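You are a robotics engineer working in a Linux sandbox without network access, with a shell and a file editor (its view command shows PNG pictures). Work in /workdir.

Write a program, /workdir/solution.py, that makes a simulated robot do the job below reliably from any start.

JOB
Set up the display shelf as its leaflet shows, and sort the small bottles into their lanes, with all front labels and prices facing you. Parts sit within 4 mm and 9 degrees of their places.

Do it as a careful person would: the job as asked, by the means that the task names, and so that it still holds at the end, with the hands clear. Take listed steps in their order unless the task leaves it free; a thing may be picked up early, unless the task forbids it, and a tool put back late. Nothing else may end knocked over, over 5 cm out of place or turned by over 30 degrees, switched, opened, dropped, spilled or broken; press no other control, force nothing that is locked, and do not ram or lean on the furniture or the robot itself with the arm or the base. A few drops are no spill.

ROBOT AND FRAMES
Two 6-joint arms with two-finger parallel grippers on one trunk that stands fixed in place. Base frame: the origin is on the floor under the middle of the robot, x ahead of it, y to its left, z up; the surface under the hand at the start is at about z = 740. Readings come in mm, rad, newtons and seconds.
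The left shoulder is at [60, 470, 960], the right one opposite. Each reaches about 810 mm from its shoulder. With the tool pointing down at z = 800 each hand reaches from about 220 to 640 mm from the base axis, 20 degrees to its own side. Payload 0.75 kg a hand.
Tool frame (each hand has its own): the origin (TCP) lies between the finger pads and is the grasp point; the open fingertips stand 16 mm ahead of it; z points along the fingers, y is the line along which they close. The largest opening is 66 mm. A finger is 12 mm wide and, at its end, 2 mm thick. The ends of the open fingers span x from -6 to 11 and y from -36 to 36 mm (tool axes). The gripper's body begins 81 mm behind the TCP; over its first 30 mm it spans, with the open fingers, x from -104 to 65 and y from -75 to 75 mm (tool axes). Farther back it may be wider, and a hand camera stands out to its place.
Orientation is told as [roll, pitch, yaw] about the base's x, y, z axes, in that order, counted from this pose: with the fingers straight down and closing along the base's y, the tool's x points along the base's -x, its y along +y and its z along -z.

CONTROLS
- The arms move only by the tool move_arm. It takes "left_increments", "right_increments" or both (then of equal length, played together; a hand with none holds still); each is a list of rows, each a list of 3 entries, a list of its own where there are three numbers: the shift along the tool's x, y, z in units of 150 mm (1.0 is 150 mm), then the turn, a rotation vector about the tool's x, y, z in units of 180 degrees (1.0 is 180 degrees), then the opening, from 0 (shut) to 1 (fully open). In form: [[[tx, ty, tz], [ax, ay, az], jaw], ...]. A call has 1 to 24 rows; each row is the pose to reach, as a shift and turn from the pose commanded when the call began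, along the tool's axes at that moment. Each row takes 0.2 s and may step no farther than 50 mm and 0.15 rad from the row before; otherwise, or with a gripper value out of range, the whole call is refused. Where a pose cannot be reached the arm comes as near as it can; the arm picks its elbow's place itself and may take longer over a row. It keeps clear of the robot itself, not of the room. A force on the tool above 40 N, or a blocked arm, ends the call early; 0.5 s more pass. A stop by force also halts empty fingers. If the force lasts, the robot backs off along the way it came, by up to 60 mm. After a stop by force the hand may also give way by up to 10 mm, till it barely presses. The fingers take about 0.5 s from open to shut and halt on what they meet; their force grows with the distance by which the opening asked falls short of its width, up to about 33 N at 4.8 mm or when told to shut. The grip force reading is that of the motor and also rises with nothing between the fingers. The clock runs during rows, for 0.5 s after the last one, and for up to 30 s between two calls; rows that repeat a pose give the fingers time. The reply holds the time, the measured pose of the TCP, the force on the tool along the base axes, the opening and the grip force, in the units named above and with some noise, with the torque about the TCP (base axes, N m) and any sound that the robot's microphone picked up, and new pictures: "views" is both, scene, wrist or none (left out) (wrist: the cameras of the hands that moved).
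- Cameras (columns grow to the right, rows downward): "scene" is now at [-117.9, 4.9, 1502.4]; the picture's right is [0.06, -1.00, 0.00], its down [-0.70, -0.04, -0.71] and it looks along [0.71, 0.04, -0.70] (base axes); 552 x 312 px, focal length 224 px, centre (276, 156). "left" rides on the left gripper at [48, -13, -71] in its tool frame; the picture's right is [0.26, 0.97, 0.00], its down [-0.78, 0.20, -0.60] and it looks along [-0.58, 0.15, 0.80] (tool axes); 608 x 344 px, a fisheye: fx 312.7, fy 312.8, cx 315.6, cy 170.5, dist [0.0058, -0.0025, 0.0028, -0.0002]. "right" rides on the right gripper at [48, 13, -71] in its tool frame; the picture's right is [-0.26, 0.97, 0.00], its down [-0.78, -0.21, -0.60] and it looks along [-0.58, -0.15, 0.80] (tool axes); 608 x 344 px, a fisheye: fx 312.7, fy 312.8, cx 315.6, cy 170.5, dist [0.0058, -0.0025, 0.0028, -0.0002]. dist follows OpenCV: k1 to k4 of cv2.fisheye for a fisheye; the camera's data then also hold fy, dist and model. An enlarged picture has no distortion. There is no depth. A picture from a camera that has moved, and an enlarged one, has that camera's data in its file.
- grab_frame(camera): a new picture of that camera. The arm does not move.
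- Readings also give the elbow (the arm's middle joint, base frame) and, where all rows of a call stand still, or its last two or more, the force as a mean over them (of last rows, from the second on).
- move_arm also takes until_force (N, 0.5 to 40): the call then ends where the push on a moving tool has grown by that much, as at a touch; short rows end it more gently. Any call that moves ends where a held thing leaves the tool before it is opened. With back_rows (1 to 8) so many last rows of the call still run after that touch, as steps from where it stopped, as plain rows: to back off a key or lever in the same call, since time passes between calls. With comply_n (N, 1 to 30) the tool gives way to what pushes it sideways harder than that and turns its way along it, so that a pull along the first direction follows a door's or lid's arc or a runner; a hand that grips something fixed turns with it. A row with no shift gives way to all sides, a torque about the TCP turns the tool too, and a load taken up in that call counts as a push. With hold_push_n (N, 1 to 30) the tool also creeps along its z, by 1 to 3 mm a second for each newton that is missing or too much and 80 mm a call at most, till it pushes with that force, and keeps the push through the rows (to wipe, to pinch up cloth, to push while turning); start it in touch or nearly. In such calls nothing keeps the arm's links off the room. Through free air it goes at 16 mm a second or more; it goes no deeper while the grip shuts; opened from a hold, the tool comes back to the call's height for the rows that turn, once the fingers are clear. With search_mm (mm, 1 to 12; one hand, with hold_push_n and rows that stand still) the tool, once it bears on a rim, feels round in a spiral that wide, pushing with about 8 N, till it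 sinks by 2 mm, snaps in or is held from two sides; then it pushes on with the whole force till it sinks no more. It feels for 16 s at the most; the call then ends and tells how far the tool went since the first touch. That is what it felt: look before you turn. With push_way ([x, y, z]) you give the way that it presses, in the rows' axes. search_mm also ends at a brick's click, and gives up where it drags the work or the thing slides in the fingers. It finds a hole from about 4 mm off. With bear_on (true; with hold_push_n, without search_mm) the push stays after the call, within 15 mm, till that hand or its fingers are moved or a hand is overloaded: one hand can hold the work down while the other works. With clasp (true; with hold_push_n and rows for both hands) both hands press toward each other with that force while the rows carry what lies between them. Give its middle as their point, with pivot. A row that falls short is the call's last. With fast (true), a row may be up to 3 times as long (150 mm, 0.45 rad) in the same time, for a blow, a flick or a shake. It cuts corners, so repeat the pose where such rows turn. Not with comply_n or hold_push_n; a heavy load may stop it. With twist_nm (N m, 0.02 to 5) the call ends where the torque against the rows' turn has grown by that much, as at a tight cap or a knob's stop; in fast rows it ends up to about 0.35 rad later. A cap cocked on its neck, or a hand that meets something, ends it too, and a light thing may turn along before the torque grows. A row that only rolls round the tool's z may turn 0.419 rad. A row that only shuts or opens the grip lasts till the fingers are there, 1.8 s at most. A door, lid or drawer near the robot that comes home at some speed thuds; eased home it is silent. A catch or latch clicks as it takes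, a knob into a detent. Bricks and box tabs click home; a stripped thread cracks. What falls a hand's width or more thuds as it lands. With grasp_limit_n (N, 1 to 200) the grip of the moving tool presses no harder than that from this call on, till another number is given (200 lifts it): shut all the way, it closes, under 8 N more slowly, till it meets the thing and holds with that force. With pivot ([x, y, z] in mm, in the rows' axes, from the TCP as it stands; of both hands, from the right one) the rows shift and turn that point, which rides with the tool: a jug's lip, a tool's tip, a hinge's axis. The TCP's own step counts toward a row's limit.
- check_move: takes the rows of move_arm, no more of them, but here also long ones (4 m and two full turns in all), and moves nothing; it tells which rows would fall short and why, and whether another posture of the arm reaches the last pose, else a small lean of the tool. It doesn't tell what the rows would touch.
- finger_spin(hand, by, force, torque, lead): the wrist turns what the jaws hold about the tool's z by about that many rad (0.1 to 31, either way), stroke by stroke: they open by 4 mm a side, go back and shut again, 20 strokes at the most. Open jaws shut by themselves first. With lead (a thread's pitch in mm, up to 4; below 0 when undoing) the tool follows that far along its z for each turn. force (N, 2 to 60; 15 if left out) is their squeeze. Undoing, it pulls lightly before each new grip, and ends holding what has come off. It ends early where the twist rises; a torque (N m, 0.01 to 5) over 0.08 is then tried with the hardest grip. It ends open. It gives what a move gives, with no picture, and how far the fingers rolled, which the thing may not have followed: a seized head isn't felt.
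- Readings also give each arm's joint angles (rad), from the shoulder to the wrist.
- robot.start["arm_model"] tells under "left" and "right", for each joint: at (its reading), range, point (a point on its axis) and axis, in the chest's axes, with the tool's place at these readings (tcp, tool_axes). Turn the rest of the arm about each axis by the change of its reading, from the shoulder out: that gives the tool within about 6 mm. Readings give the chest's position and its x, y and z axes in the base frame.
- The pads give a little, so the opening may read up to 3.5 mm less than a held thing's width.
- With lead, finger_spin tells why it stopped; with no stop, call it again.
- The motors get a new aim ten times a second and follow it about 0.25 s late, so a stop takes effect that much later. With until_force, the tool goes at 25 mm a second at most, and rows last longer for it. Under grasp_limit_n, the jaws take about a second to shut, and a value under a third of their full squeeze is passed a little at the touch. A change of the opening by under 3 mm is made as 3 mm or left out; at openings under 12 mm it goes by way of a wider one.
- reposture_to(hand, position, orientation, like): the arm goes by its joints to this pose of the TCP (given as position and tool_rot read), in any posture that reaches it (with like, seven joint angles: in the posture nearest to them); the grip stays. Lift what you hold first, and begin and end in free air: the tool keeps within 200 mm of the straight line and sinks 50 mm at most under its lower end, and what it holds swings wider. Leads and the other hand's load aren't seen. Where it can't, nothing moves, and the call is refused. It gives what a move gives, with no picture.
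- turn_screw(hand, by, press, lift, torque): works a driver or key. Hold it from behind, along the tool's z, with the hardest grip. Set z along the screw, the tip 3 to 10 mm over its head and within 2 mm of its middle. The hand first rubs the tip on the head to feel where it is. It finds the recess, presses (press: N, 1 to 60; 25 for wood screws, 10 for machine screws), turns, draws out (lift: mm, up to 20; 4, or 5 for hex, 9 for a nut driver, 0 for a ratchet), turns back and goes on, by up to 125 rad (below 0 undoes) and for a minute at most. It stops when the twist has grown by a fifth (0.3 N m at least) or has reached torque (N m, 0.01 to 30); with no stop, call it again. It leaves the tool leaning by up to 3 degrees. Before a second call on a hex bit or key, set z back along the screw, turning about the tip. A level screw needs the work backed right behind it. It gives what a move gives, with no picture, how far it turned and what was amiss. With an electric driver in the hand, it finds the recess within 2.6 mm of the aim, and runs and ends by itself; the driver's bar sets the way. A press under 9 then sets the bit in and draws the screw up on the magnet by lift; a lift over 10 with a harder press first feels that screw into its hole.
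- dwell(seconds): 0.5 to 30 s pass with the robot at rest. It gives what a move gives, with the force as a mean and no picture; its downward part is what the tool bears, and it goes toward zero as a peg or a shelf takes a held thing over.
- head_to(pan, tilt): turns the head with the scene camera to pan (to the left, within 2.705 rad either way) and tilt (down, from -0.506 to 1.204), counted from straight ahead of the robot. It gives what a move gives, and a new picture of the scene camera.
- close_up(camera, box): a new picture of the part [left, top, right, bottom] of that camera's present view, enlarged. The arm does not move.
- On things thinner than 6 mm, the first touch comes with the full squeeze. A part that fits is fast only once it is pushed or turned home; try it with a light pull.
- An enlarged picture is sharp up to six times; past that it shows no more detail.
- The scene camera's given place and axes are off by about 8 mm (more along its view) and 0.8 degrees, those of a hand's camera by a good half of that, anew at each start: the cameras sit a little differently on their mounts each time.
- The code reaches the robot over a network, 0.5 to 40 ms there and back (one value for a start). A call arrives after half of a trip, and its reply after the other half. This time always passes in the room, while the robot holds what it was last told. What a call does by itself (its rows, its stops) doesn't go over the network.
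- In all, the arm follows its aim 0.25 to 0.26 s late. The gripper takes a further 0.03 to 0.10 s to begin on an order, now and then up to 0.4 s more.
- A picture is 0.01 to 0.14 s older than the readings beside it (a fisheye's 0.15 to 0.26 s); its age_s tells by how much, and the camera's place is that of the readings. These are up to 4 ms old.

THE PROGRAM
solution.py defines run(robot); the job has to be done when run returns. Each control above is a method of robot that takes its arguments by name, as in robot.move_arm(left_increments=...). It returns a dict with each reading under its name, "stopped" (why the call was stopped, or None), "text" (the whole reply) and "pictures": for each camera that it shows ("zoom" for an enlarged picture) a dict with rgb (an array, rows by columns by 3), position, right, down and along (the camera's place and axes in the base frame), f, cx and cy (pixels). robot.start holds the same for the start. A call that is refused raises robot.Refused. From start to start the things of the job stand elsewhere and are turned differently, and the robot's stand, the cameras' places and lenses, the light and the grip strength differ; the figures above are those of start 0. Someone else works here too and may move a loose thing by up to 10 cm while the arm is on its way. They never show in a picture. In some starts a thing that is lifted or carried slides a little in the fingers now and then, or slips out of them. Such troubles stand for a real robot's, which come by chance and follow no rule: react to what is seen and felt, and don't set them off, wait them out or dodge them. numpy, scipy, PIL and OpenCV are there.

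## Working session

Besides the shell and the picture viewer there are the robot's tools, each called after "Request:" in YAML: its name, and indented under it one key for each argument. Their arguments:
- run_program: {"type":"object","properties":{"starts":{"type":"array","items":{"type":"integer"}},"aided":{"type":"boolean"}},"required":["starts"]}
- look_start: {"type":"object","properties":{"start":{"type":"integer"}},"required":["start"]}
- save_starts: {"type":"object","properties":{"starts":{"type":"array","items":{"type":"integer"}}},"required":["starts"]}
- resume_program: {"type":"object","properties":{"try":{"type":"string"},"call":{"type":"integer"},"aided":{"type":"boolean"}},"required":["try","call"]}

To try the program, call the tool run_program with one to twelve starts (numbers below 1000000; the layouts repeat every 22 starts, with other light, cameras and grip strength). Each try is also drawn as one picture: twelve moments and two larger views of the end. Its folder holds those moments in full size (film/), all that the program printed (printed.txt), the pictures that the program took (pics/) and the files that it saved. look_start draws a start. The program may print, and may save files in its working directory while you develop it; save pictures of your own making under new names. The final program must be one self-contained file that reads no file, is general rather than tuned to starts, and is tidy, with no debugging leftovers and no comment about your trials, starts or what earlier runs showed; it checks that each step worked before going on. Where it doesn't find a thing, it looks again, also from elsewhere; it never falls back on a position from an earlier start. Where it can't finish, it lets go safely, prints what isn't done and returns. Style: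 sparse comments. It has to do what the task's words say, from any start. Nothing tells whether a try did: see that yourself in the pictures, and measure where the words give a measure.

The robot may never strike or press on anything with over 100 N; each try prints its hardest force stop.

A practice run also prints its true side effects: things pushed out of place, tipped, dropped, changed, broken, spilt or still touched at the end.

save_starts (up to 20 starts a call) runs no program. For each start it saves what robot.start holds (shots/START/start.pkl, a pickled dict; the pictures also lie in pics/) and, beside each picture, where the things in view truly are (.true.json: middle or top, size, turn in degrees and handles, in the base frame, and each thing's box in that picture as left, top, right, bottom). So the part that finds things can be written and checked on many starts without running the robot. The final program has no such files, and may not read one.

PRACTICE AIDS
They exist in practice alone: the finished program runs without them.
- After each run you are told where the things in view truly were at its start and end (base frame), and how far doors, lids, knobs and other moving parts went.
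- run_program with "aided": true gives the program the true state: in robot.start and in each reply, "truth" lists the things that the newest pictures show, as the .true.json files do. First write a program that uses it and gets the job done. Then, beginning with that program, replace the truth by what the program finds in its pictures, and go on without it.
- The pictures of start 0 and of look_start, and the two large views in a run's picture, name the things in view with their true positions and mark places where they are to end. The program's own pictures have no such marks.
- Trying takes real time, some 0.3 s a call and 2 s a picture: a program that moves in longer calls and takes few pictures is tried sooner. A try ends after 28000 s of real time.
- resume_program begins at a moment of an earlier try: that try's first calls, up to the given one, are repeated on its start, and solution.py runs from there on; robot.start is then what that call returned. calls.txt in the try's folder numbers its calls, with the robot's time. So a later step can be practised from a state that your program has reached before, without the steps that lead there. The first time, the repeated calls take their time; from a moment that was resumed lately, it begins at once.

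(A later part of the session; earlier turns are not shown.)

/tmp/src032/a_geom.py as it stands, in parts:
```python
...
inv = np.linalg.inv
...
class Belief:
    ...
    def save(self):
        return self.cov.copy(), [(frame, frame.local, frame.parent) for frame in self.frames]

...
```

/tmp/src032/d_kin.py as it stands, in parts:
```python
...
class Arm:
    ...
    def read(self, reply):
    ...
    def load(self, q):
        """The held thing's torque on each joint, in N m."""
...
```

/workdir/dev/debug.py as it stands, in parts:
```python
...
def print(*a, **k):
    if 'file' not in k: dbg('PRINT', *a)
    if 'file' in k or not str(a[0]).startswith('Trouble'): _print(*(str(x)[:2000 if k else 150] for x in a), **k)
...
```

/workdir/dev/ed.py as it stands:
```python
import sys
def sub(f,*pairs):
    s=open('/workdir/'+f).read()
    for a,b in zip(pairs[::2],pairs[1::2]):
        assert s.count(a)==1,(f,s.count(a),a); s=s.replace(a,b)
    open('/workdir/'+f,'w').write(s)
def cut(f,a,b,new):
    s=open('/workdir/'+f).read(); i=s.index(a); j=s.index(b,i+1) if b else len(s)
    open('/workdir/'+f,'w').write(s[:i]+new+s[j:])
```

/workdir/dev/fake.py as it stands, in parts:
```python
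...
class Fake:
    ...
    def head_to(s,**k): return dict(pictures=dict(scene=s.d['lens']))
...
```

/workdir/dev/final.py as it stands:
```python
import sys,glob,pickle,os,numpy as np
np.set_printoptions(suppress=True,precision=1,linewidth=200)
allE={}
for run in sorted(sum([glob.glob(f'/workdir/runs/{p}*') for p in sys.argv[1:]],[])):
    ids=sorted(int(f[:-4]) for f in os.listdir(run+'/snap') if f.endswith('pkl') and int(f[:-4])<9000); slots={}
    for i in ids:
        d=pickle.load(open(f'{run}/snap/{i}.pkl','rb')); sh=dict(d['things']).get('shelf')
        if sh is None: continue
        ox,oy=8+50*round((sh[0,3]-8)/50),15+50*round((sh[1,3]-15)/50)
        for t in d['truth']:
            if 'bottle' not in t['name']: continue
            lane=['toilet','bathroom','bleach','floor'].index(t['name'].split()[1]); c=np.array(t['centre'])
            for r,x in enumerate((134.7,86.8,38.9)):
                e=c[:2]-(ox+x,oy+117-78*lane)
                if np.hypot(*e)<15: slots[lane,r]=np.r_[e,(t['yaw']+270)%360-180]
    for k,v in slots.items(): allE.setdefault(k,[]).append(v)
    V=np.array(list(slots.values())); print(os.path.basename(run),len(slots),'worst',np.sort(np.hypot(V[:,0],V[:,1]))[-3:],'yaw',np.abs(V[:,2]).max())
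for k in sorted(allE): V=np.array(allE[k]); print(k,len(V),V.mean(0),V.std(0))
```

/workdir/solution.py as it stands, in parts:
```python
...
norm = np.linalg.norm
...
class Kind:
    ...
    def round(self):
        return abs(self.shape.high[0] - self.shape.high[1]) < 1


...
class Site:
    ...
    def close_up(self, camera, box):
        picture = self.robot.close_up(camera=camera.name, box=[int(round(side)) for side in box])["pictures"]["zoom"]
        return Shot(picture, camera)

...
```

View /workdir/m.png

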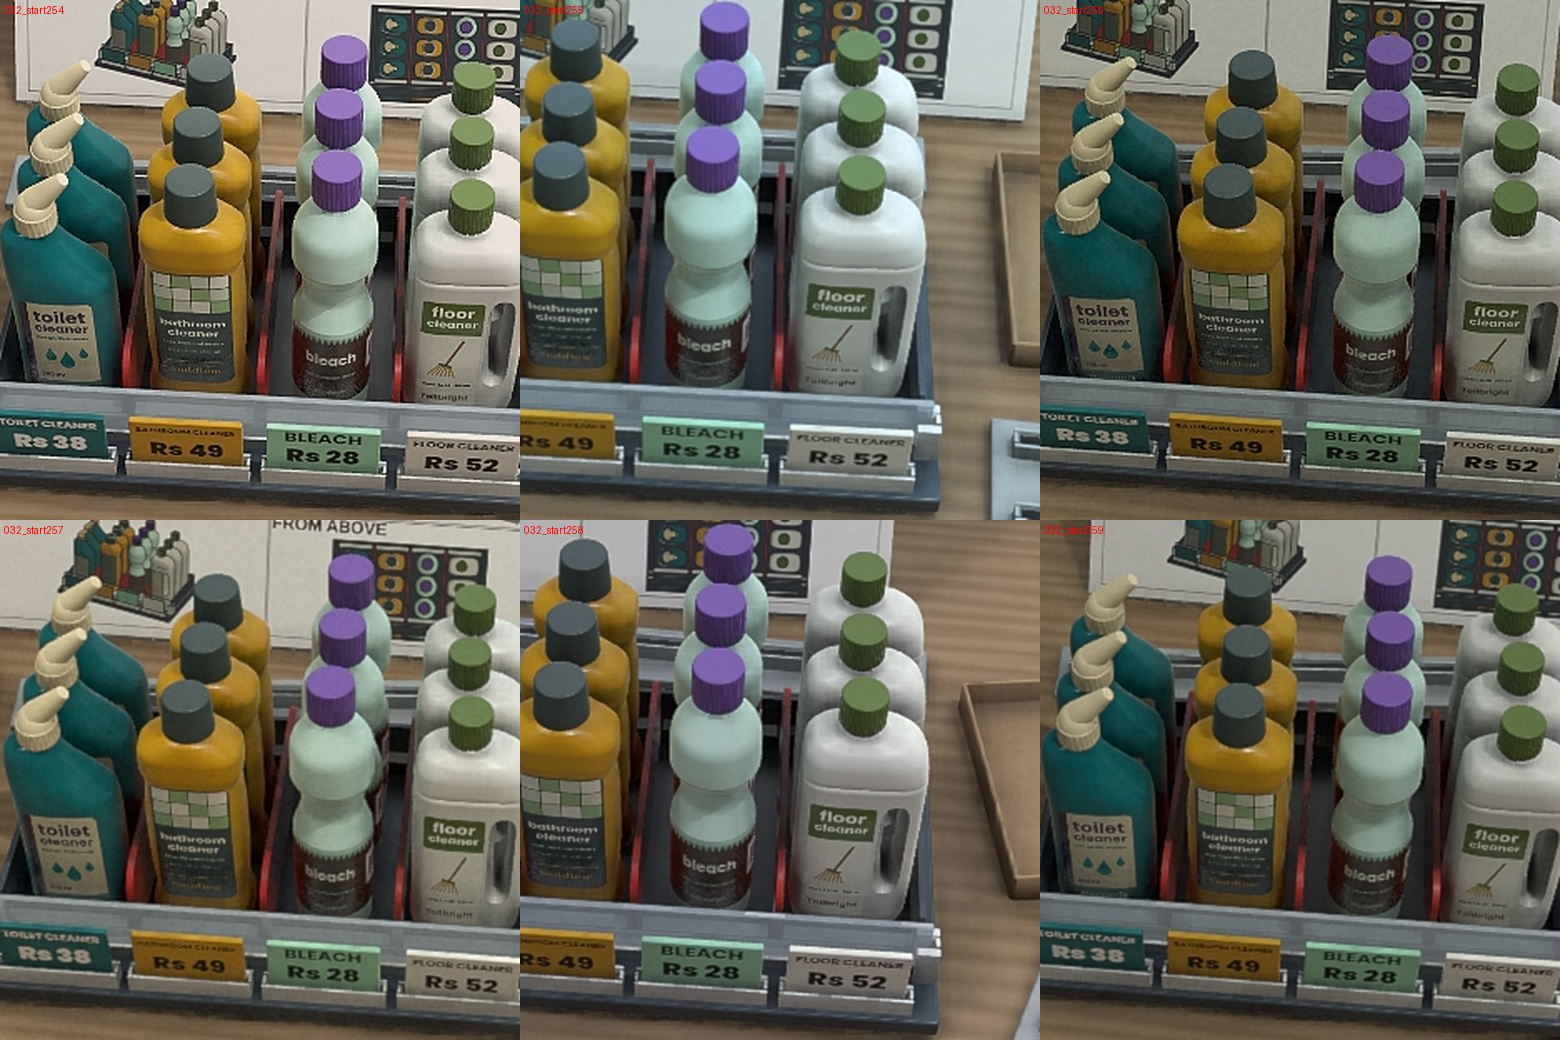

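```bash
cd /workdir && cat dev/debug.py | head -90; tail -5 runs/032_start257/calls.txt | cut -c1-200; python3 - <<'EOF'
import pickle,glob
f=sorted(glob.glob('/workdir/runs/031_start253/snap/*.pkl'))[5]
d=pickle.load(open(f,'rb')); print(d['truth'][:2])
EOF
```

```text
# ================================================================ dev only
import pickle, traceback, os, sys
np.set_printoptions(suppress=True, precision=1, linewidth=200)
_LOG = open('log.txt', 'w', buffering=1); _S = dict(n=0, t=0., truth=[], shots=0, site=None, t0=time.time())
os.makedirs('snap', exist_ok=True)
def dbg(*a): print('[%d %.0f]' % (_S['n'], _S['t']), *a, file=_LOG)
def lean_of(T): return np.arccos(np.clip(T[2, 2], -1, 1))
def six(T): return np.r_[T[:3, 3], turn_of(T) / DEG]
class Spy:
    def __init__(s, r): s.r, s.start, s.Refused = r, r.start, r.Refused
    def __getattr__(s, name):
        def call(**k):
            _S['n'] += 1
            r = getattr(s.r, name)(**k); _S['t'] = r.get('time', _S['t']); _S['last'] = r
            if r.get('truth'): _S['truth'] = r['truth']
            if r.get('stopped') or any(w in r['text'] for w in ('reach', 'sound', 'thud', 'heard')): dbg('TEXT', r['stopped'], [l for l in r['text'].split('\n') if not l.startswith(('left_', 'right_', 'chest', 'head', 'time'))])
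            return r
        return call
def true_err(part):
    c = apply(part.T, (0, 0, part.shape.high[2] / 2)); w = part.name.split()
    ts = [t for t in _S['truth'] if w[0] in t['name'] and ('ticket' in t['name']) == ('ticket' in part.name)]
    if not ts: return ''
    t = min(ts, key=lambda t: norm(c - t['centre']))
    if norm(c - t['centre']) > 25: return ''
    return 'est-true %s yaw %.0f tilt %.0f/%s' % (c - t['centre'], (yaw_of(part.T) / DEG - t['yaw'] - 90 + 180) % 360 - 180, lean_of(part.T) / DEG, t.get('tilt'))
def _wrap(cls, name, after=None, before=None):
    f = getattr(cls, name)
    def g(*a, **k):
        c = before(*a, **k) if before else None
        r = f(*a, **k)
        if after: after(c, r, *a, **k)
        return r
    setattr(cls, name, g)
def _snap(shot):
    s = _S['site']
    if s is None or not hasattr(shot, 'id'): return
    fr = list(s.fixtures.values()) + s.parts
    pickle.dump(dict(f=shot.f, centre=shot.centre, cam=shot.camera.T, name=shot.camera.name, things=[(t.name, t.T) for t in fr], truth=_S['truth'], q={a.side: (a.hand.q, a.way, a.camera.local, a.shoulder) for a in s.arms},
        arms=[(a.side, a.hand.T, a.width, [T for _, T in a.bodies()], fr.index(a.held) if a.held in fr else None) for a in s.arms]), open('snap/%d.pkl' % shot.id, 'wb'))
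def _shot(c, shot, site, *a, **k):
    _S['site'] = site; shot.id = _S['n'] if shot.size[0] < 700 else 10000 + _S['n']
    cv2.imwrite('snap/%d.png' % shot.id, shot.rgb[..., ::-1].astype(np.uint8)); _snap(shot)
_wrap(Site, 'close_up', _shot); _wrap(Site, 'overview', _shot)
_fit = fit
def fit(shot, things, bodies, least, keep=True):
    A = inv(shot.camera.T) @ things[0].T; C = shot.camera.T; t = time.process_time()
    r = _fit(shot, things, bodies, least)
    d = six(inv(A) @ inv(shot.camera.T) @ things[0].T) if len(things) == 1 else six(inv(C) @ shot.camera.T)
    if keep:
        dbg('   fit', shot.camera.name, things[0].name if len(things) == 1 else '%d things' % len(things), r and round(r, 2), *(['FAIL'] if r is None or r < least else [d]), true_err(things[0]) if isinstance(things[0], Part) else '', '%.1fs' % (time.process_time() - t))
        _snap(shot)
    return r
def _go(c, r, arm, goal, pace=1., free=True, **k):
    dbg('      go', arm.side, goal[:3, 3].round(), 'err', arm.hand.T[:3, 3] - goal[:3, 3], turn_of(arm.hand.T @ inv(goal)) / DEG, 'w', arm.width, '' if free else 'F%s' % _S['last'].get(arm.side + '_force'))
_wrap(Arm, 'go', _go)
_wrap(Arm, 'grip', lambda c, r, arm, o, *a, **k: dbg('   grip', arm.side, o, arm.width, _S['last'].get(arm.side + '_finger_force'), 'shift', six(inv(c) @ arm.hand.T)), lambda arm, *a, **k: arm.hand.T)
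_wrap(Handler, 'pick', None, lambda job, arm, part, grasp, hold: dbg('PICK' + ' FALLEN' * bool(part.fallen), arm.side, part.name, six(part.T).round(), 'tool z', (part.T @ grasp)[:3, 2].round(2).tolist(), 'x', (part.T @ grasp)[:3, 0].round(2).tolist(), 'at', grasp[:3, 3].round(), 'room %.2f' % arm.solve((part.T @ grasp)[None])[1][0]))
_wrap(Handler, 'carry', None, lambda job, arm, seat: dbg('CARRY', arm.side, arm.held.name, six(seat.T).round()))
_wrap(Handler, 'put', None, lambda job, arm, seat: dbg('  put'))
_wrap(Handler, 'look_at_held', lambda L, r, job, arm: (apart(L, arm.held.local)[0] > 4 or apart(L, arm.held.local)[1] > .05) and dbg('SLID', six(inv(L) @ arm.held.local)), lambda job, arm: arm.held.local)
_wrap(Handler, 'release', lambda p, r, job, arm, seat: dbg('DONE', p.name, six(inv(seat.T) @ p.T), true_err(p), 'wall %.0f cpu %.0f' % (time.time() - _S['t0'], time.process_time())),
      lambda job, arm, seat: dbg('   release', foot_error(arm.held, seat).ravel(), six(inv(seat.T) @ arm.held.T)[3:]) or arm.held)
_wrap(Handler, 'find_swung', lambda L, r, h, arm: dbg('SWUNG', six(inv(L) @ arm.held.local), 'lean %.0f' % (lean_of(arm.held.T) / DEG), 'pads', apply(inv(arm.held.local), PADS), true_err(arm.held)), lambda h, arm: arm.held.local)
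_wrap(Handler, 'drag', lambda c, r, h, arm, part, *a: dbg('DRAGGED FALLEN', six(part.T).round(), true_err(part)), lambda h, arm, part, grasp, move: dbg('DRAG FALLEN', arm.side, part.name, six(part.T).round(), grasp[:3, 3].round(), 'to', six(move @ part.T).round()))
_wrap(Job, 'plan', lambda t, h, job, part, *a: dbg('  plan', part.name, h and round(h.cost, 1), '%.1fs' % (time.process_time() - t)), lambda *a: time.process_time())
_wrap(Site, 'read_label', lambda y, r, s, shot, p: dbg('   label %.0f doubt %.0f' % ((yaw_of(p.T) - y) / DEG, p.doubt / DEG)), lambda s, shot, p: yaw_of(p.T))
_wrap(Site, 'search', lambda c, r, s, v, *a: dbg('SEARCH', v.id, r, len(s.fixtures), {k.name for k in STOCK if s.lacks(k)}, s.order))
def _rev(c, r, job):
    dbg('REVIEW', ' '.join('%s' % (s.part and '%.1f/%.0f' % min((apart(s.part.T @ pose(z=s.part.shape.high[2] / 2), e.T @ pose(z=s.part.shape.high[2] / 2))[0].round(1), apart(s.part.T, e.T)[1] / DEG) for e in both_ways(s.kind, [s.seat]))) for s in job.steps), 'shelf', six(job.site.fixtures['shelf'].T))
_wrap(Job, 'review', _rev)
_print = print
def print(*a, **k):
    if 'file' not in k: dbg('PRINT', *a)
    if 'file' in k or not str(a[0]).startswith('Trouble'): _print(*(str(x)[:2000 if k else 150] for x in a), **k)
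_run = run
def run(robot):
    try: _run(Spy(robot))
    except Exception: dbg(traceback.format_exc()); _print(traceback.format_exc()[-400:])
1227 1415.3 s close_up
1228 1416.9 s move_arm
1229 1421.5 s move_arm
1230 1422.2 s reposture_to
1231 1422.2 s close_up
[{'name': 'lane divider', 'centre': [322.0, 429.0, 775.0], 'size': [160.0, 4.0, 55.0], 'yaw': -113.0, 'tilt': 0, 'foot_top_z': [748.0, 803.0]}, {'name': 'lane divider', 'centre': [354.0, 416.0, 775.0], 'size': [160.0, 4.0, 55.0], 'yaw': -113.0, 'tilt': 0, 'foot_top_z': [748.0, 803.0]}]
```

```bash
cd /workdir && cp solution.py /tmp/final032.py && cat > dev/probe.py <<'EOF'
import numpy as np


def run(robot):
    seen = {}
    for x in range(230, 330, 8):
        for y in (130, 160):
            for t in robot.close_up(camera="scene", box=[x, y, x + 14, y + 20]).get("truth", []):
                seen[t["name"], tuple(t["centre"])] = t
    guard = next(t for t in seen.values() if "guard" in t["name"] and "stand" not in t["name"])["centre"]
    ox, oy = 8 + 50 * round((guard[0] - 8) / 50), 15 + 50 * round((guard[1] - 15) / 50)
    out = []
    for t in seen.values():
        if "bottle" in t["name"]:
            lane = ["toilet", "bathroom", "bleach", "floor"].index(t["name"].split()[1])
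            e = min((np.array(t["centre"][:2]) - (ox + x, oy + 117 - 78 * lane) for x in (134.7, 86.8, 38.9)), key=np.linalg.norm)
            out.append((lane, -t["centre"][0], "%s %s off %.1f yaw %.0f tilt %s" % (t["name"].split()[1], t["centre"], np.linalg.norm(e), t["yaw"] + 90, t["tilt"])))
    for o in sorted(out):
        print(o[2])
EOF
cp dev/probe.py solution.py
```

```text
(no output)
```

Request:
resume_program:
  try: "032_start257"
  call: 1231
  aided: true

```text
start 257: the program ran to its end; ended at 1423 s after 26 calls; force stops 0; side effects: none; picture: runs/033_start257/film.png
truly, at the start (base frame, mm): lane divider middle [378.0, 423.0, 775.0], turned -71.0 degrees; lane divider middle [411.0, 435.0, 775.0], turned -71.0 degrees; lane divider middle [443.0, 446.0, 775.0], turned -71.0 degrees; front guard middle [688.0, 143.0, 768.0], turned -85.0 degrees; toilet cleaner ticket middle [431.0, -232.0, 771.0], turned -99.0 degrees; bathroom cleaner ticket middle [399.0, -130.0, 771.0], turned -99.0 degrees; bleach ticket middle [384.0, -224.0, 771.0], turned -99.0 degrees; floor cleaner ticket middle [446.0, -137.0, 771.0], turned -99.0 degrees; small bleach bottle middle [579.0, 558.0, 837.0], turned 51.0 degrees; small toilet cleaner bottle middle [580.0, 471.0, 829.0], turned -81.0 degrees; small floor cleaner bottle middle [581.0, 382.0, 829.0], turned 83.0 degrees; small bathroom cleaner bottle middle [657.0, 559.0, 829.0], turned -103.0 degrees; small toilet cleaner bottle middle [658.0, 470.0, 829.0], turned 106.0 degrees; small bleach bottle middle [659.0, 383.0, 837.0], turned -159.0 degrees; small bathroom cleaner bottle middle [568.0, -122.0, 829.0], turned 96.0 degrees; small floor cleaner bottle middle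 [568.0, -210.0, 829.0], turned -100.0 degrees
truly, at the end (base frame, mm): lane divider middle [546.0, 37.0, 783.0], turned 0.0 degrees; lane divider middle [546.0, 193.0, 783.0], turned -180.0 degrees; lane divider middle [546.0, 115.0, 783.0], turned -180.0 degrees; front guard middle [458.0, 116.0, 776.0], turned -90.0 degrees; toilet cleaner ticket middle [433.0, 232.0, 779.0], turned -90.0 degrees; bathroom cleaner ticket middle [433.0, 154.0, 779.0], turned -90.0 degrees; bleach ticket middle [433.0, 76.0, 779.0], turned -90.0 degrees; floor cleaner ticket middle [433.0, -2.0, 779.0], turned -91.0 degrees; small bleach bottle middle [594.0, 75.0, 849.0], turned -90.0 degrees; small toilet cleaner bottle middle [592.0, 232.0, 841.0], turned -88.0 degrees; small floor cleaner bottle middle [499.0, -2.0, 842.0], turned -90.0 degrees; small bathroom cleaner bottle middle [591.0, 153.0, 841.0], turned -91.0 degrees; small toilet cleaner bottle middle [546.0, 231.0, 841.0], turned -87.0 degrees; small bleach bottle middle [546.0, 75.0, 849.0], turned -90.0 degrees; small bathroom cleaner bottle middle [547.0, 153.0, 841.0], turned -90.0 degrees; small floor cleaner bottle middle [547.0, 1.0, 842.0], turned -90.0 degrees
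toilet [592.0, 232.0, 841.0] off 0.7 yaw 2 tilt 0
toilet [546.0, 231.0, 841.0] off 1.6 yaw 3 tilt 0
bathroom [591.0, 153.0, 841.0] off 2.0 yaw -1 tilt 0
bathroom [547.0, 153.0, 841.0] off 2.4 yaw 0 tilt 0
bleach [594.0, 75.0, 849.0] off 1.6 yaw 0 tilt 0
bleach [546.0, 75.0, 849.0] off 1.6 yaw 0 tilt 0
floor [547.0, 1.0, 842.0] off 3.7 yaw 0 tilt 0
floor [499.0, -2.0, 842.0] off 2.1 yaw 0 tilt 0
```

```bash
cd /workdir && cp /tmp/final032.py solution.py
```

```text
(no output)
```

```bash
cd /workdir && md5sum solution.py /tmp/final032.py && cd dev && python3 - <<'EOF'
from ed import sub
sub('dev/probe.py', '''    for x in range(230, 330, 8):
        for y in (130, 160):
            for t in robot.close_up(camera="scene", box=[x, y, x + 14, y + 20]).get("truth", []):
                seen[t["name"], tuple(t["centre"])] = t
''', '''    for pan, tilt in [(0.08, 0.82)] + [(0.1, t) for t in (0.1, 0.14, 0.18, 0.22, 0.26)] + [(p, 0.82) for p in (-1.3, -1.2, -1.1, -1.0, 1.3, 1.4, 1.5, 1.6)]:
        for t in robot.head_to(pan=pan, tilt=tilt).get("truth", []):
            seen[t["name"], tuple(t["centre"])] = t
''')
EOF
cd .. && cp dev/probe.py solution.py
```

```text
ae012410385f419dde5a0e86b3422420  solution.py
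ae012410385f419dde5a0e86b3422420  /tmp/final032.py
```

Request:
resume_program:
  try: "032_start257"
  call: 1231
  aided: true

```text
start 257: the program ran to its end; ended at 1440 s after 14 calls; force stops 0; side effects: none; picture: runs/034_start257/film.png
truly, at the start (base frame, mm): lane divider middle [378.0, 423.0, 775.0], turned -71.0 degrees; lane divider middle [411.0, 435.0, 775.0], turned -71.0 degrees; lane divider middle [443.0, 446.0, 775.0], turned -71.0 degrees; front guard middle [688.0, 143.0, 768.0], turned -85.0 degrees; toilet cleaner ticket middle [431.0, -232.0, 771.0], turned -99.0 degrees; bathroom cleaner ticket middle [399.0, -130.0, 771.0], turned -99.0 degrees; bleach ticket middle [384.0, -224.0, 771.0], turned -99.0 degrees; floor cleaner ticket middle [446.0, -137.0, 771.0], turned -99.0 degrees; small bleach bottle middle [579.0, 558.0, 837.0], turned 51.0 degrees; small toilet cleaner bottle middle [580.0, 471.0, 829.0], turned -81.0 degrees; small floor cleaner bottle middle [581.0, 382.0, 829.0], turned 83.0 degrees; small bathroom cleaner bottle middle [657.0, 559.0, 829.0], turned -103.0 degrees; small toilet cleaner bottle middle [658.0, 470.0, 829.0], turned 106.0 degrees; small bleach bottle middle [659.0, 383.0, 837.0], turned -159.0 degrees; small bathroom cleaner bottle middle [568.0, -122.0, 829.0], turned 96.0 degrees; small floor cleaner bottle middle [568.0, -210.0, 829.0], turned -100.0 degrees
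truly, at the end (base frame, mm): lane divider middle [546.0, 37.0, 783.0], turned 0.0 degrees; lane divider middle [546.0, 193.0, 783.0], turned -180.0 degrees; lane divider middle [546.0, 115.0, 783.0], turned -180.0 degrees; front guard middle [458.0, 116.0, 776.0], turned -90.0 degrees; toilet cleaner ticket middle [433.0, 232.0, 779.0], turned -90.0 degrees; bathroom cleaner ticket middle [433.0, 154.0, 779.0], turned -90.0 degrees; bleach ticket middle [433.0, 76.0, 779.0], turned -90.0 degrees; floor cleaner ticket middle [433.0, -2.0, 779.0], turned -91.0 degrees; small bleach bottle middle [594.0, 75.0, 849.0], turned -90.0 degrees; small toilet cleaner bottle middle [592.0, 232.0, 841.0], turned -88.0 degrees; small floor cleaner bottle middle [499.0, -2.0, 842.0], turned -90.0 degrees; small bathroom cleaner bottle middle [591.0, 153.0, 841.0], turned -91.0 degrees; small toilet cleaner bottle middle [546.0, 231.0, 841.0], turned -87.0 degrees; small bleach bottle middle [546.0, 75.0, 849.0], turned -90.0 degrees; small bathroom cleaner bottle middle [547.0, 153.0, 841.0], turned -90.0 degrees; small floor cleaner bottle middle [547.0, 1.0, 842.0], turned -90.0 degrees
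toilet [592.0, 232.0, 841.0] off 0.7 yaw 2 tilt 0
toilet [546.0, 231.0, 841.0] off 1.6 yaw 3 tilt 0
bathroom [591.0, 153.0, 841.0] off 2.0 yaw -1 tilt 0
bathroom [547.0, 153.0, 841.0] off 2.4 yaw 0 tilt 0
bleach [594.0, 75.0, 849.0] off 1.6 yaw 0 tilt 0
bleach [546.0, 75.0, 849.0] off 1.6 yaw 0 tilt 0
floor [547.0, 1.0, 842.0] off 3.7 yaw 0 tilt 0
floor [499.0, -2.0, 842.0] off 2.1 yaw 0 tilt 0
```

```bash
cd /workdir && cp /tmp/final032.py solution.py; python3 dev/final.py 030 031
```

```text
030_start242 8 worst [1.6 2.7 3. ] yaw 3.0
030_start243 8 worst [1.2 1.3 2.1] yaw 3.0
030_start244 8 worst [2.3 2.3 2.5] yaw 3.0
030_start245 8 worst [1.2 1.3 1.6] yaw 2.0
030_start246 8 worst [1.6 2.3 3. ] yaw 3.0
030_start247 8 worst [1.5 1.6 1.6] yaw 3.0
031_start248 8 worst [2.  2.1 2.1] yaw 4.0
031_start249 8 worst [2.  2.1 2.6] yaw 3.0
031_start250 8 worst [1.5 1.5 2. ] yaw 3.0
031_start251 8 worst [1.5 2.  2.3] yaw 3.0
031_start252 8 worst [2.1 2.4 2.9] yaw 3.0
031_start253 8 worst [2.3 2.5 2.9] yaw 3.0
(0, 0) 12 [-0.5  0.4  2.9] [0.6 0.9 0.5]
(0, 1) 12 [-0.4 -0.4  1.4] [1.1 1.  1. ]
(1, 0) 9 [ 0.5 -1.  -0.2] [1.5 0.8 0.6]
(1, 1) 4 [ 0.2 -1.  -0.2] [1.2 0.7 0.4]
(1, 2) 11 [ 1.  -0.4 -0.6] [0.9 1.1 0.5]
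(2, 0) 10 [ 0.5 -0.8  0.7] [0.6 0.7 0.5]
(2, 1) 12 [ 0.4 -0.3 -0.2] [0.9 0.7 0.8]
(2, 2) 2 [0.1 0.  1. ] [0. 1. 1.]
(3, 0) 12 [1.1 0.4 0.5] [0.7 1.1 0.5]
(3, 1) 1 [0.2 0.  1. ] [0. 0. 0.]
(3, 2) 11 [ 0.5 -0.1  0.5] [0.9 0.9 1.1]
```

```bash
cd /workdir && md5sum solution.py && for r in runs/030* runs/031*; do echo $r; grep "REVIEW" $r/log.txt | tail -1 | cut -c1-260; done; grep -h "DONE\|release" runs/031_start253/log.txt | tail -44 | cut -c1-170
```

```text
ae012410385f419dde5a0e86b3422420  solution.py
runs/030_start242
[1085 1241] REVIEW 0.8/0 0.8/0 0.3/0 0.5/0 0.6/0 0.5/1 0.2/1 0.6/1 1.1/1 1.7/2 1.2/1 2.5/2 1.9/0 0.9/0 1.0/2 2.1/0 2.1/1 1.7/1 2.0/0 1.1/0 shelf [455.1  66.7 740.    0.   -0.   -0.3]
runs/030_start243
[1134 1321] REVIEW 0.7/0 2.7/1 0.5/0 0.8/0 0.9/1 0.5/0 0.6/0 1.1/0 0.5/2 0.3/0 1.4/0 1.5/1 1.2/0 0.4/0 1.3/2 1.6/2 2.3/1 1.8/0 0.4/3 0.7/0 shelf [395.9  66.3 740.    0.    0.    0.1]
runs/030_start244
[1111 1324] REVIEW 0.8/0 0.2/0 0.6/0 0.4/0 0.3/1 0.2/1 0.4/0 0.3/0 2.1/1 1.5/0 0.8/0 1.3/1 2.4/1 2.5/1 0.4/1 1.4/2 1.2/0 2.1/0 1.4/2 0.8/0 shelf [416.4 169.4 740.    0.   -0.    0.2]
runs/030_start245
[1317 1552] REVIEW 0.7/0 0.9/0 0.2/0 0.2/0 0.7/1 1.0/0 0.8/0 0.9/0 0.6/1 1.0/1 1.5/0 0.8/1 1.4/1 0.7/0 1.5/3 1.7/2 1.4/0 1.0/1 1.5/1 0.8/1 shelf [403.8 -41.  740.   -0.   -0.   -0.1]
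runs/030_start246
[1159 1280] REVIEW 2.3/0 0.6/0 0.3/0 0.4/0 0.5/1 0.6/0 0.5/0 0.2/1 0.9/1 2.8/1 1.7/2 1.3/1 1.4/0 2.1/0 1.6/1 1.5/0 2.1/2 1.3/0 0.5/0 1.7/0 shelf [418.9  69.1 740.   -0.    0.    0.2]
runs/030_start247
[995 1192] REVIEW 0.8/0 0.6/0 0.8/0 0.6/0 1.0/1 0.7/0 0.5/0 0.5/1 0.8/1 1.5/0 1.8/3 1.2/2 0.6/0 1.8/0 1.1/2 1.7/2 2.2/0 1.2/0 2.1/0 0.7/1 shelf [405.  118.6 740.    0.    0.    0.2]
runs/031_start248
[1073 1236] REVIEW 0.7/0 0.5/0 1.0/0 0.5/0 1.1/1 0.7/0 0.5/1 0.5/0 1.8/3 1.6/2 2.2/0 1.5/1 0.5/1 1.2/1 0.8/1 1.7/1 0.8/0 2.2/1 2.4/0 1.1/0 shelf [404.2 112.5 740.   -0.   -0.   -0.3]
runs/031_start249
[1043 1173] REVIEW 0.9/0 0.6/0 0.5/0 0.4/0 0.4/0 0.1/0 0.5/0 0.5/0 1.0/1 0.3/1 1.6/1 2.2/0 0.6/0 1.0/1 1.6/2 0.7/0 2.0/2 1.7/1 0.9/0 1.1/0 shelf [404.7  68.6 740.   -0.   -0.    0.8]
runs/031_start250
[999 1163] REVIEW 1.2/0 1.1/0 0.5/0 0.2/1 0.8/1 0.6/1 0.3/1 0.6/1 0.2/0 1.2/2 0.7/0 0.4/0 2.1/0 1.5/1 1.0/1 0.8/1 0.6/1 1.1/1 1.5/1 1.4/0 shelf [411.3  10.8 740.   -0.    0.   -0.4]
runs/031_start251
[1043 1174] REVIEW 0.3/0 0.5/0 0.7/0 0.4/1 0.4/1 0.4/1 0.4/0 0.1/0 1.6/3 1.5/2 1.3/1 1.5/0 1.4/0 1.4/1 1.7/2 1.5/0 1.4/2 1.2/0 1.6/0 1.3/1 shelf [406.6  63.4 740.   -0.    0.    0. ]
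runs/031_start252
[1145 1307] REVIEW 0.5/0 0.6/0 0.2/0 0.4/1 0.5/0 0.5/0 0.1/0 0.8/1 0.4/1 0.5/1 1.5/1 0.6/1 0.4/1 2.3/0 1.4/3 0.6/0 2.0/1 1.8/0 1.6/0 2.1/1 shelf [393.7  75.7 740.   -0.   -0.    0.5]
runs/031_start253
[981 1154] REVIEW 1.5/0 0.3/0 0.8/0 0.5/1 0.6/1 0.5/0 0.6/0 0.4/1 0.8/1 0.6/1 1.8/1 1.1/0 1.6/0 2.2/1 0.9/0 0.5/0 1.4/1 2.2/0 1.6/0 2.1/0 shelf [408.3 125.3 740.    0.   -0.    1. ]
[179 210]    release [-0.8 -2.3 -1.3 -0.  -2.3 -0.8] [-0.2  0.2  0.3]
[184 215] DONE divider [-0.2 -0.7 -0.   0.  -0.1  0.1] est-true [-0.9 11.4  1.1] yaw 1 tilt 0/0 wall 243 cpu 32
[216 250]    release [ 0.6  0.5 -0.1  1.   0.5 -0.3] [ 0.  -0.1  0.1]
[221 255] DONE front guard [-0.2  0.3 -0.1 -0.   0.5  0. ] est-true [ 0.8 10.6  0.5] yaw 1 tilt 0/0 wall 289 cpu 35
[249 289]    release [ 0.3  1.1 -0.2  0.4  1.1 -0.8] [ 0.6 -0.2  0.1]
[254 293] DONE toilet cleaner ticket [ 0.1  1.  -0.  -0.   0.7 -0.2] est-true [ 1.8 10.1  0.6] yaw 1 tilt 1/0 wall 330 cpu 38
[279 324]    release [ 0.9 -0.3 -0.2  0.6 -0.3  0.3] [-0.4 -0.3 -0.2]
[284 329] DONE toilet cleaner ticket [ 0.4 -0.5  0.  -0.  -0.8 -0.3] est-true [-1.   9.5  0.6] yaw 1 tilt 1/0 wall 367 cpu 40
[310 361]    release [ 0.7 -0.6 -0.6  0.7 -0.6 -0.6] [ 0.  -0.1  0. ]
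[315 366] DONE bathroom cleaner ticket [ 0.4 -0.3 -0.1  0.  -0.   0.2] est-true [0.5 9.7 0.5] yaw 1 tilt 0/0 wall 407 cpu 41
[342 399]    release [ 0.7  0.6  0.1  0.7  0.6 -0.1] [ 0.2 -0.2 -0. ]
[347 404] DONE bleach ticket [ 0.4  0.2 -0.1 -0.   0.2 -0.1] est-true [0.9 9.3 0.5] yaw 1 tilt 0/1 wall 452 cpu 43
[368 430]    release [ 0.6  0.4 -0.8  0.8  0.4 -0.9] [ 0.1 -0.2  0.2]
[373 435] DONE floor cleaner ticket [ 0.1  0.3 -0.2 -0.   0.5  0.2] est-true [ 2.  10.3  0.4] yaw 1 tilt 1/0 wall 485 cpu 44
[408 477]    release [ 0.6 -0.5  0.3  0.6 -0.5  0.3] [-0.2 -0.1 -0.1]
[413 482] DONE toilet cleaner [-0.4  0.4 -0.1 -0.  -0.   0.9] est-true [-1.9 11.5 -0.5] yaw -1 tilt 0/0 wall 535 cpu 48
[444 518]    release [ 0.6 -0.3  0.7  0.6 -0.3  0.7] [ 0.2 -0.1 -0.4]
[449 522] DONE toilet cleaner [ 0.6 -0.5  0.2 -0.  -0.  -1.1] est-true [-1.8 10.7 -0.2] yaw -2 tilt 0/0 wall 583 cpu 52
[484 567]    release [-0.4  2.2  0.3 -0.4  2.2  0.3] [-0.   0.3 -0.1]
[489 572] DONE toilet cleaner [-0.3  2.6  0.  -0.   0.1 -1.5]  wall 632 cpu 55
[525 615]    release [ 0.8 -0.7  0.2  0.8 -0.7  0.2] [0.2 0.3 0.4]
[530 620] DONE toilet cleaner [ 1.4 -1.3 -0.1  0.   0.  -1. ]  wall 682 cpu 58
[563 659]    release [ 1.3 -1.3  1.   1.3 -1.3  1. ] [0.3 0.1 0.3]
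[568 664] DONE bathroom cleaner [ 1.3 -0.5  0.4 -0.  -0.   0.4] est-true [-0.3 12.8  1. ] yaw 1 tilt 0/0 wall 735 cpu 64
[611 717]    release [0.3 1.  0.1 0.3 1.  0.1] [ 0.  -0.1  0.3]
[616 722] DONE bathroom cleaner [-0.4  1.2 -0.2  0.   0.   0.1]  wall 792 cpu 68
[642 752]    release [-1.2 -1.7  1.2 -1.2 -1.7  1.2] [-0.1 -0.2 -0.2]
[647 757] DONE bathroom cleaner [-1.2 -1.7  0.4 -0.   0.   0.7] est-true [2.2 7.9 0.4] yaw 3 tilt 0/0 wall 829 cpu 70
[684 800]    release [ 1.2 -1.8  1.2  1.2 -1.8  1.2] [-0.2  0.5 -0.6]
[689 806] DONE bathroom cleaner [ 1.4 -1.5  0.4  0.   0.1 -0.8] est-true [-2.  11.1  1. ] yaw 1 tilt 0/0 wall 882 cpu 73
[729 853]    release [ 0.4 -0.5  0.1  0.4 -0.5  0.1] [0.2 0.1 0.4]
[734 858] DONE bleach [ 0.2 -0.6  0.1  0.  -0.  -0.6] est-true [ 0.6 12.9  0.7] yaw 0 tilt 0/0 wall 942 cpu 78
[761 897]    release [0.5 0.6 1.1 0.5 0.6 1.1] [-0.2  0.2  2.1]
[766 902] DONE bleach [ 0.4  0.9  0.4 -0.1  0.1  0.5] est-true [-0.3  8.   0.4] yaw 0 tilt 0/0 wall 989 cpu 85
[800 946]    release [-0.3 -0.2  0.3 -0.3 -0.2  0.3] [ 0.3  0.5 -0.1]
[805 952] DONE bleach [ 0.1 -0.4  0.  -0.   0.  -0.1] est-true [ 0.6 12.4  0.6] yaw 2 tilt 0/0 wall 1046 cpu 89
[846 1000]    release [-0.2  1.2  0.2 -0.2  1.2  0.2] [-0.1  0.3  0.2]
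[851 1005] DONE bleach [-0.4  1.1 -0.1 -0.2  0.5  2.7]  wall 1106 cpu 93
[883 1036]    release [ 1.3  0.5 -0.   1.3  0.5 -0. ] [ 0.2 -0.1 -0.1]
[888 1041] DONE floor cleaner [ 1.8  0.3  0.   0.   0.1 -0.6] est-true [ 1.3 12.2  0.1] yaw -1 tilt 0/0 wall 1152 cpu 96
[925 1083]    release [0.5 0.7 0.2 0.5 0.7 0.2] [-0.3  0.  -0.2]
[930 1088] DONE floor cleaner [ 1.4  0.4 -0.   0.   0.1  0.1]  wall 1204 cpu 100
[971 1138]    release [ 1.7 -1.  -0.   1.7 -1.  -0. ] [-0.1 -0.4  0.1]
[976 1144] DONE floor cleaner [ 1.7 -1.2 -0.1  0.1  0.   0.1] est-true [ 2.4 12.   0. ] yaw 0 tilt 0/0 wall 1263 cpu 103
```

```bash
cd /workdir && cat > dev/split.py <<'EOF'
import sys,glob,pickle,os,re,numpy as np
np.set_printoptions(suppress=True,precision=2,linewidth=200)
names=['toilet cleaner','bathroom cleaner','bleach','floor cleaner']; org=[(-1,-.5),(-1.2,-.3),(-.2,0),(-.5,.3)]
R=[]; rel=[]
for n,run in enumerate(sorted(sum([glob.glob(f'/workdir/runs/{p}*') for p in sys.argv[1:]],[]))):
    if not os.path.isdir(run+'/snap'): continue
    ids=sorted(int(f[:-4]) for f in os.listdir(run+'/snap') if f.endswith('pkl') and int(f[:-4])<9000)
    if not ids: continue
    d=pickle.load(open(f'{run}/snap/{ids[-1]}.pkl','rb')); sh=dict(d['things'])['shelf']
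    ox,oy=8+50*round((sh[0,3]-8)/50),15+50*round((sh[1,3]-15)/50)
    rr=[]
    for name,T in d['things']:
        if name not in names: continue
        k=names.index(name); p=(np.linalg.inv(sh)@T@np.r_[-org[k][0],-org[k][1],85,1])[:2]
        for r,x in enumerate((134.7,86.8,38.9)):
            e=p-(x,117-78*k)
            if np.hypot(*e)>8: continue
            for t in d['truth']:
                te=np.array(t['centre'][:2])-(ox+x,oy+117-78*k)
                if 'bottle' in t['name'] and np.hypot(*te)<10: rr.append(np.r_[n,k,r,e,te])
    rr=np.array(rr); R+=list(rr)
    if len(rr): print(os.path.basename(run),'true-est mean',(rr[:,5:]-rr[:,3:5]).mean(0),'std',(rr[:,5:]-rr[:,3:5]).std(0))
    L=open(run+'/log.txt').read().split('\n'); last=None;side=None;seat=None
    for l in L:
        if 'CARRY' in l: side=l.split()[3]; seat=np.array(re.findall(r'\[([^\]]*)\]',l)[1].split(),float)
        if '   release' in l: last=np.array(re.findall(r'\[([^\]]*)\]',l)[1].split(),float)[:3]
        if 'DONE' in l and 'ticket' not in l and any(x in l for x in names) and seat[2]>750:
            rel.append(np.r_[side=='left',last,np.array(re.findall(r'\[([^\]]*)\]',l)[1].split(),float)[:3]])
R=np.array(R); rel=np.array(rel)
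print(len(R),'est residual',R[:,3:5].mean(0),R[:,3:5].std(0),'true',R[:,5:].mean(0),R[:,5:].std(0),'true-est',(R[:,5:]-R[:,3:5]).mean(0),(R[:,5:]-R[:,3:5]).std(0))
for k in range(4):
    m=R[:,1]==k; print(names[k],m.sum(),'est',R[m,3:5].mean(0),R[m,3:5].std(0),'true-est',(R[m,5:]-R[m,3:5]).mean(0),(R[m,5:]-R[m,3:5]).std(0))
print('worst true',np.sort(np.hypot(*R[:,5:].T))[-10:])
for s in (1,0):
    m=rel[:,0]==s; print('left' if s else 'right',m.sum(),'at release',rel[m,1:3].mean(0),rel[m,1:3].std(0),'done',rel[m,4:6].mean(0),rel[m,4:6].std(0),'change',(rel[m,4:6]-rel[m,1:3]).mean(0),(rel[m,4:6]-rel[m,1:3]).std(0))
EOF
ls runs | cut -c1-3 | uniq -c | tail -15; python3 dev/split.py 02 030 031
```

```text
      1 020
      1 021
      6 022
      6 023
      2 024
      4 025
      4 026
      4 027
      4 028
      4 029
      6 030
      6 031
      6 032
      1 033
      1 034
022_start165 true-est mean [-0.17  0.14] std [0.48 0.67]
022_start168 true-est mean [-0.06 -0.07] std [0.58 0.27]
022_start177 true-est mean [-0.22  0.08] std [0.38 0.39]
022_start181 true-est mean [-0.57  0.2 ] std [0.4  0.27]
022_start194 true-est mean [0.56 0.05] std [0.51 0.45]
022_start206 true-est mean [-0.02 -0.11] std [0.62 0.3 ]
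023_start220 true-est mean [ 0.14 -0.06] std [0.47 0.34]
023_start223 true-est mean [-1.01  0.3 ] std [0.02 0.17]
023_start232 true-est mean [-0.16 -0.25] std [0.43 0.44]
023_start235 true-est mean [-0.2   0.05] std [0.66 0.37]
023_start237 true-est mean [ 0.22 -0.08] std [0.59 0.38]
023_start241 true-est mean [-0.04 -0.14] std [0.49 0.29]
030_start242 true-est mean [-0.41 -0.26] std [0.54 0.32]
030_start243 true-est mean [-0.31  0.03] std [0.58 0.36]
030_start244 true-est mean [0.16 0.12] std [0.81 0.12]
030_start245 true-est mean [-0.19  0.16] std [0.53 0.45]
030_start246 true-est mean [-0.35 -0.04] std [0.37 0.35]
030_start247 true-est mean [-0.04 -0.19] std [0.32 0.33]
031_start248 true-est mean [-0.15 -0.13] std [0.39 0.35]
031_start249 true-est mean [-0.28  0.01] std [0.37 0.41]
031_start250 true-est mean [ 0.02 -0.23] std [0.2  0.56]
031_start251 true-est mean [-0.    0.15] std [0.6  0.25]
031_start252 true-est mean [-0.32  0.44] std [0.59 0.27]
031_start253 true-est mean [-0.11 -0.22] std [0.38 0.39]
186 est residual [ 0.51 -0.27] [0.94 0.84] true [ 0.39 -0.28] [1.09 0.99] true-est [-0.12 -0.01] [0.56 0.41]
toilet cleaner 48 est [-0.2  -0.27] [0.85 0.84] true-est [-0.22  0.23] [0.67 0.45]
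bathroom cleaner 46 est [ 0.6  -0.54] [0.82 0.79] true-est [-0.06 -0.2 ] [0.72 0.36]
bleach 46 est [ 0.57 -0.5 ] [0.81 0.71] true-est [-0.06 -0.11] [0.33 0.32]
floor cleaner 46 est [1.09 0.21] [0.78 0.81] true-est [-0.13  0.03] [0.42 0.37]
worst true [2.51 2.51 2.62 2.69 2.9  2.9  2.97 2.97 3.05 3.45]
left 184 at release [ 0.61 -0.5 ] [0.74 0.69] done [ 0.45 -0.51] [0.89 0.86] change [-0.15 -0.01] [0.64 0.64]
right 114 at release [0.57 0.53] [0.68 0.7 ] done [0.79 0.49] [0.89 0.78] change [ 0.22 -0.04] [0.57 0.49]
```

```bash
cd /workdir && python3 - <<'EOF'
import glob,json,os,numpy as np
from PIL import Image, ImageDraw
r='runs/032_start257/pics'
ids=sorted(int(os.path.basename(f).split('_')[0]) for f in glob.glob(r+'/*_zoom.png'))
ims=[]
for i in ids:
    if i<1130: continue
    j=json.load(open(f'{r}/{i}_zoom.json'))
    if not ims and i<1134: print(j)
    pos=np.array(j.get('position',j.get('pos')))
    if pos[2]<1400: continue
    R=np.array([j['right'],j['down'],j['along']])
    p=R@(np.array([545,0,870])-pos); u,v=p[:2]/p[2]*j['f']+(j['cx'],j['cy']); s=j['f']/p[2]
    im=Image.open(f'{r}/{i}_zoom.png').convert('RGB').transform((190,280),Image.EXTENT,(u-s*76,v-s*112,u+s*76,v+s*112),Image.BICUBIC)
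    d=ImageDraw.Draw(im); d.text((2,2),str(i),fill=(255,0,0)); d.line((95,0,95,280),fill=(0,0,255))
    ims.append(im)
print(len(ims))
M=Image.new('RGB',(190*9,280*((len(ims)+8)//9)))
for k,im in enumerate(ims): M.paste(im,(190*(k%9),280*(k//9)))
M.save('m.png')
EOF
```

```text
{'position': [535.5, -69.3, 930.0], 'right': [-0.6978, 0.664, 0.2687], 'down': [0.1602, -0.2209, 0.9621], 'along': [0.6981, 0.7143, 0.0477], 'f': 319.1, 'cx': 303.9, 'cy': 392.1, 'age_s': 0.234}
40
```

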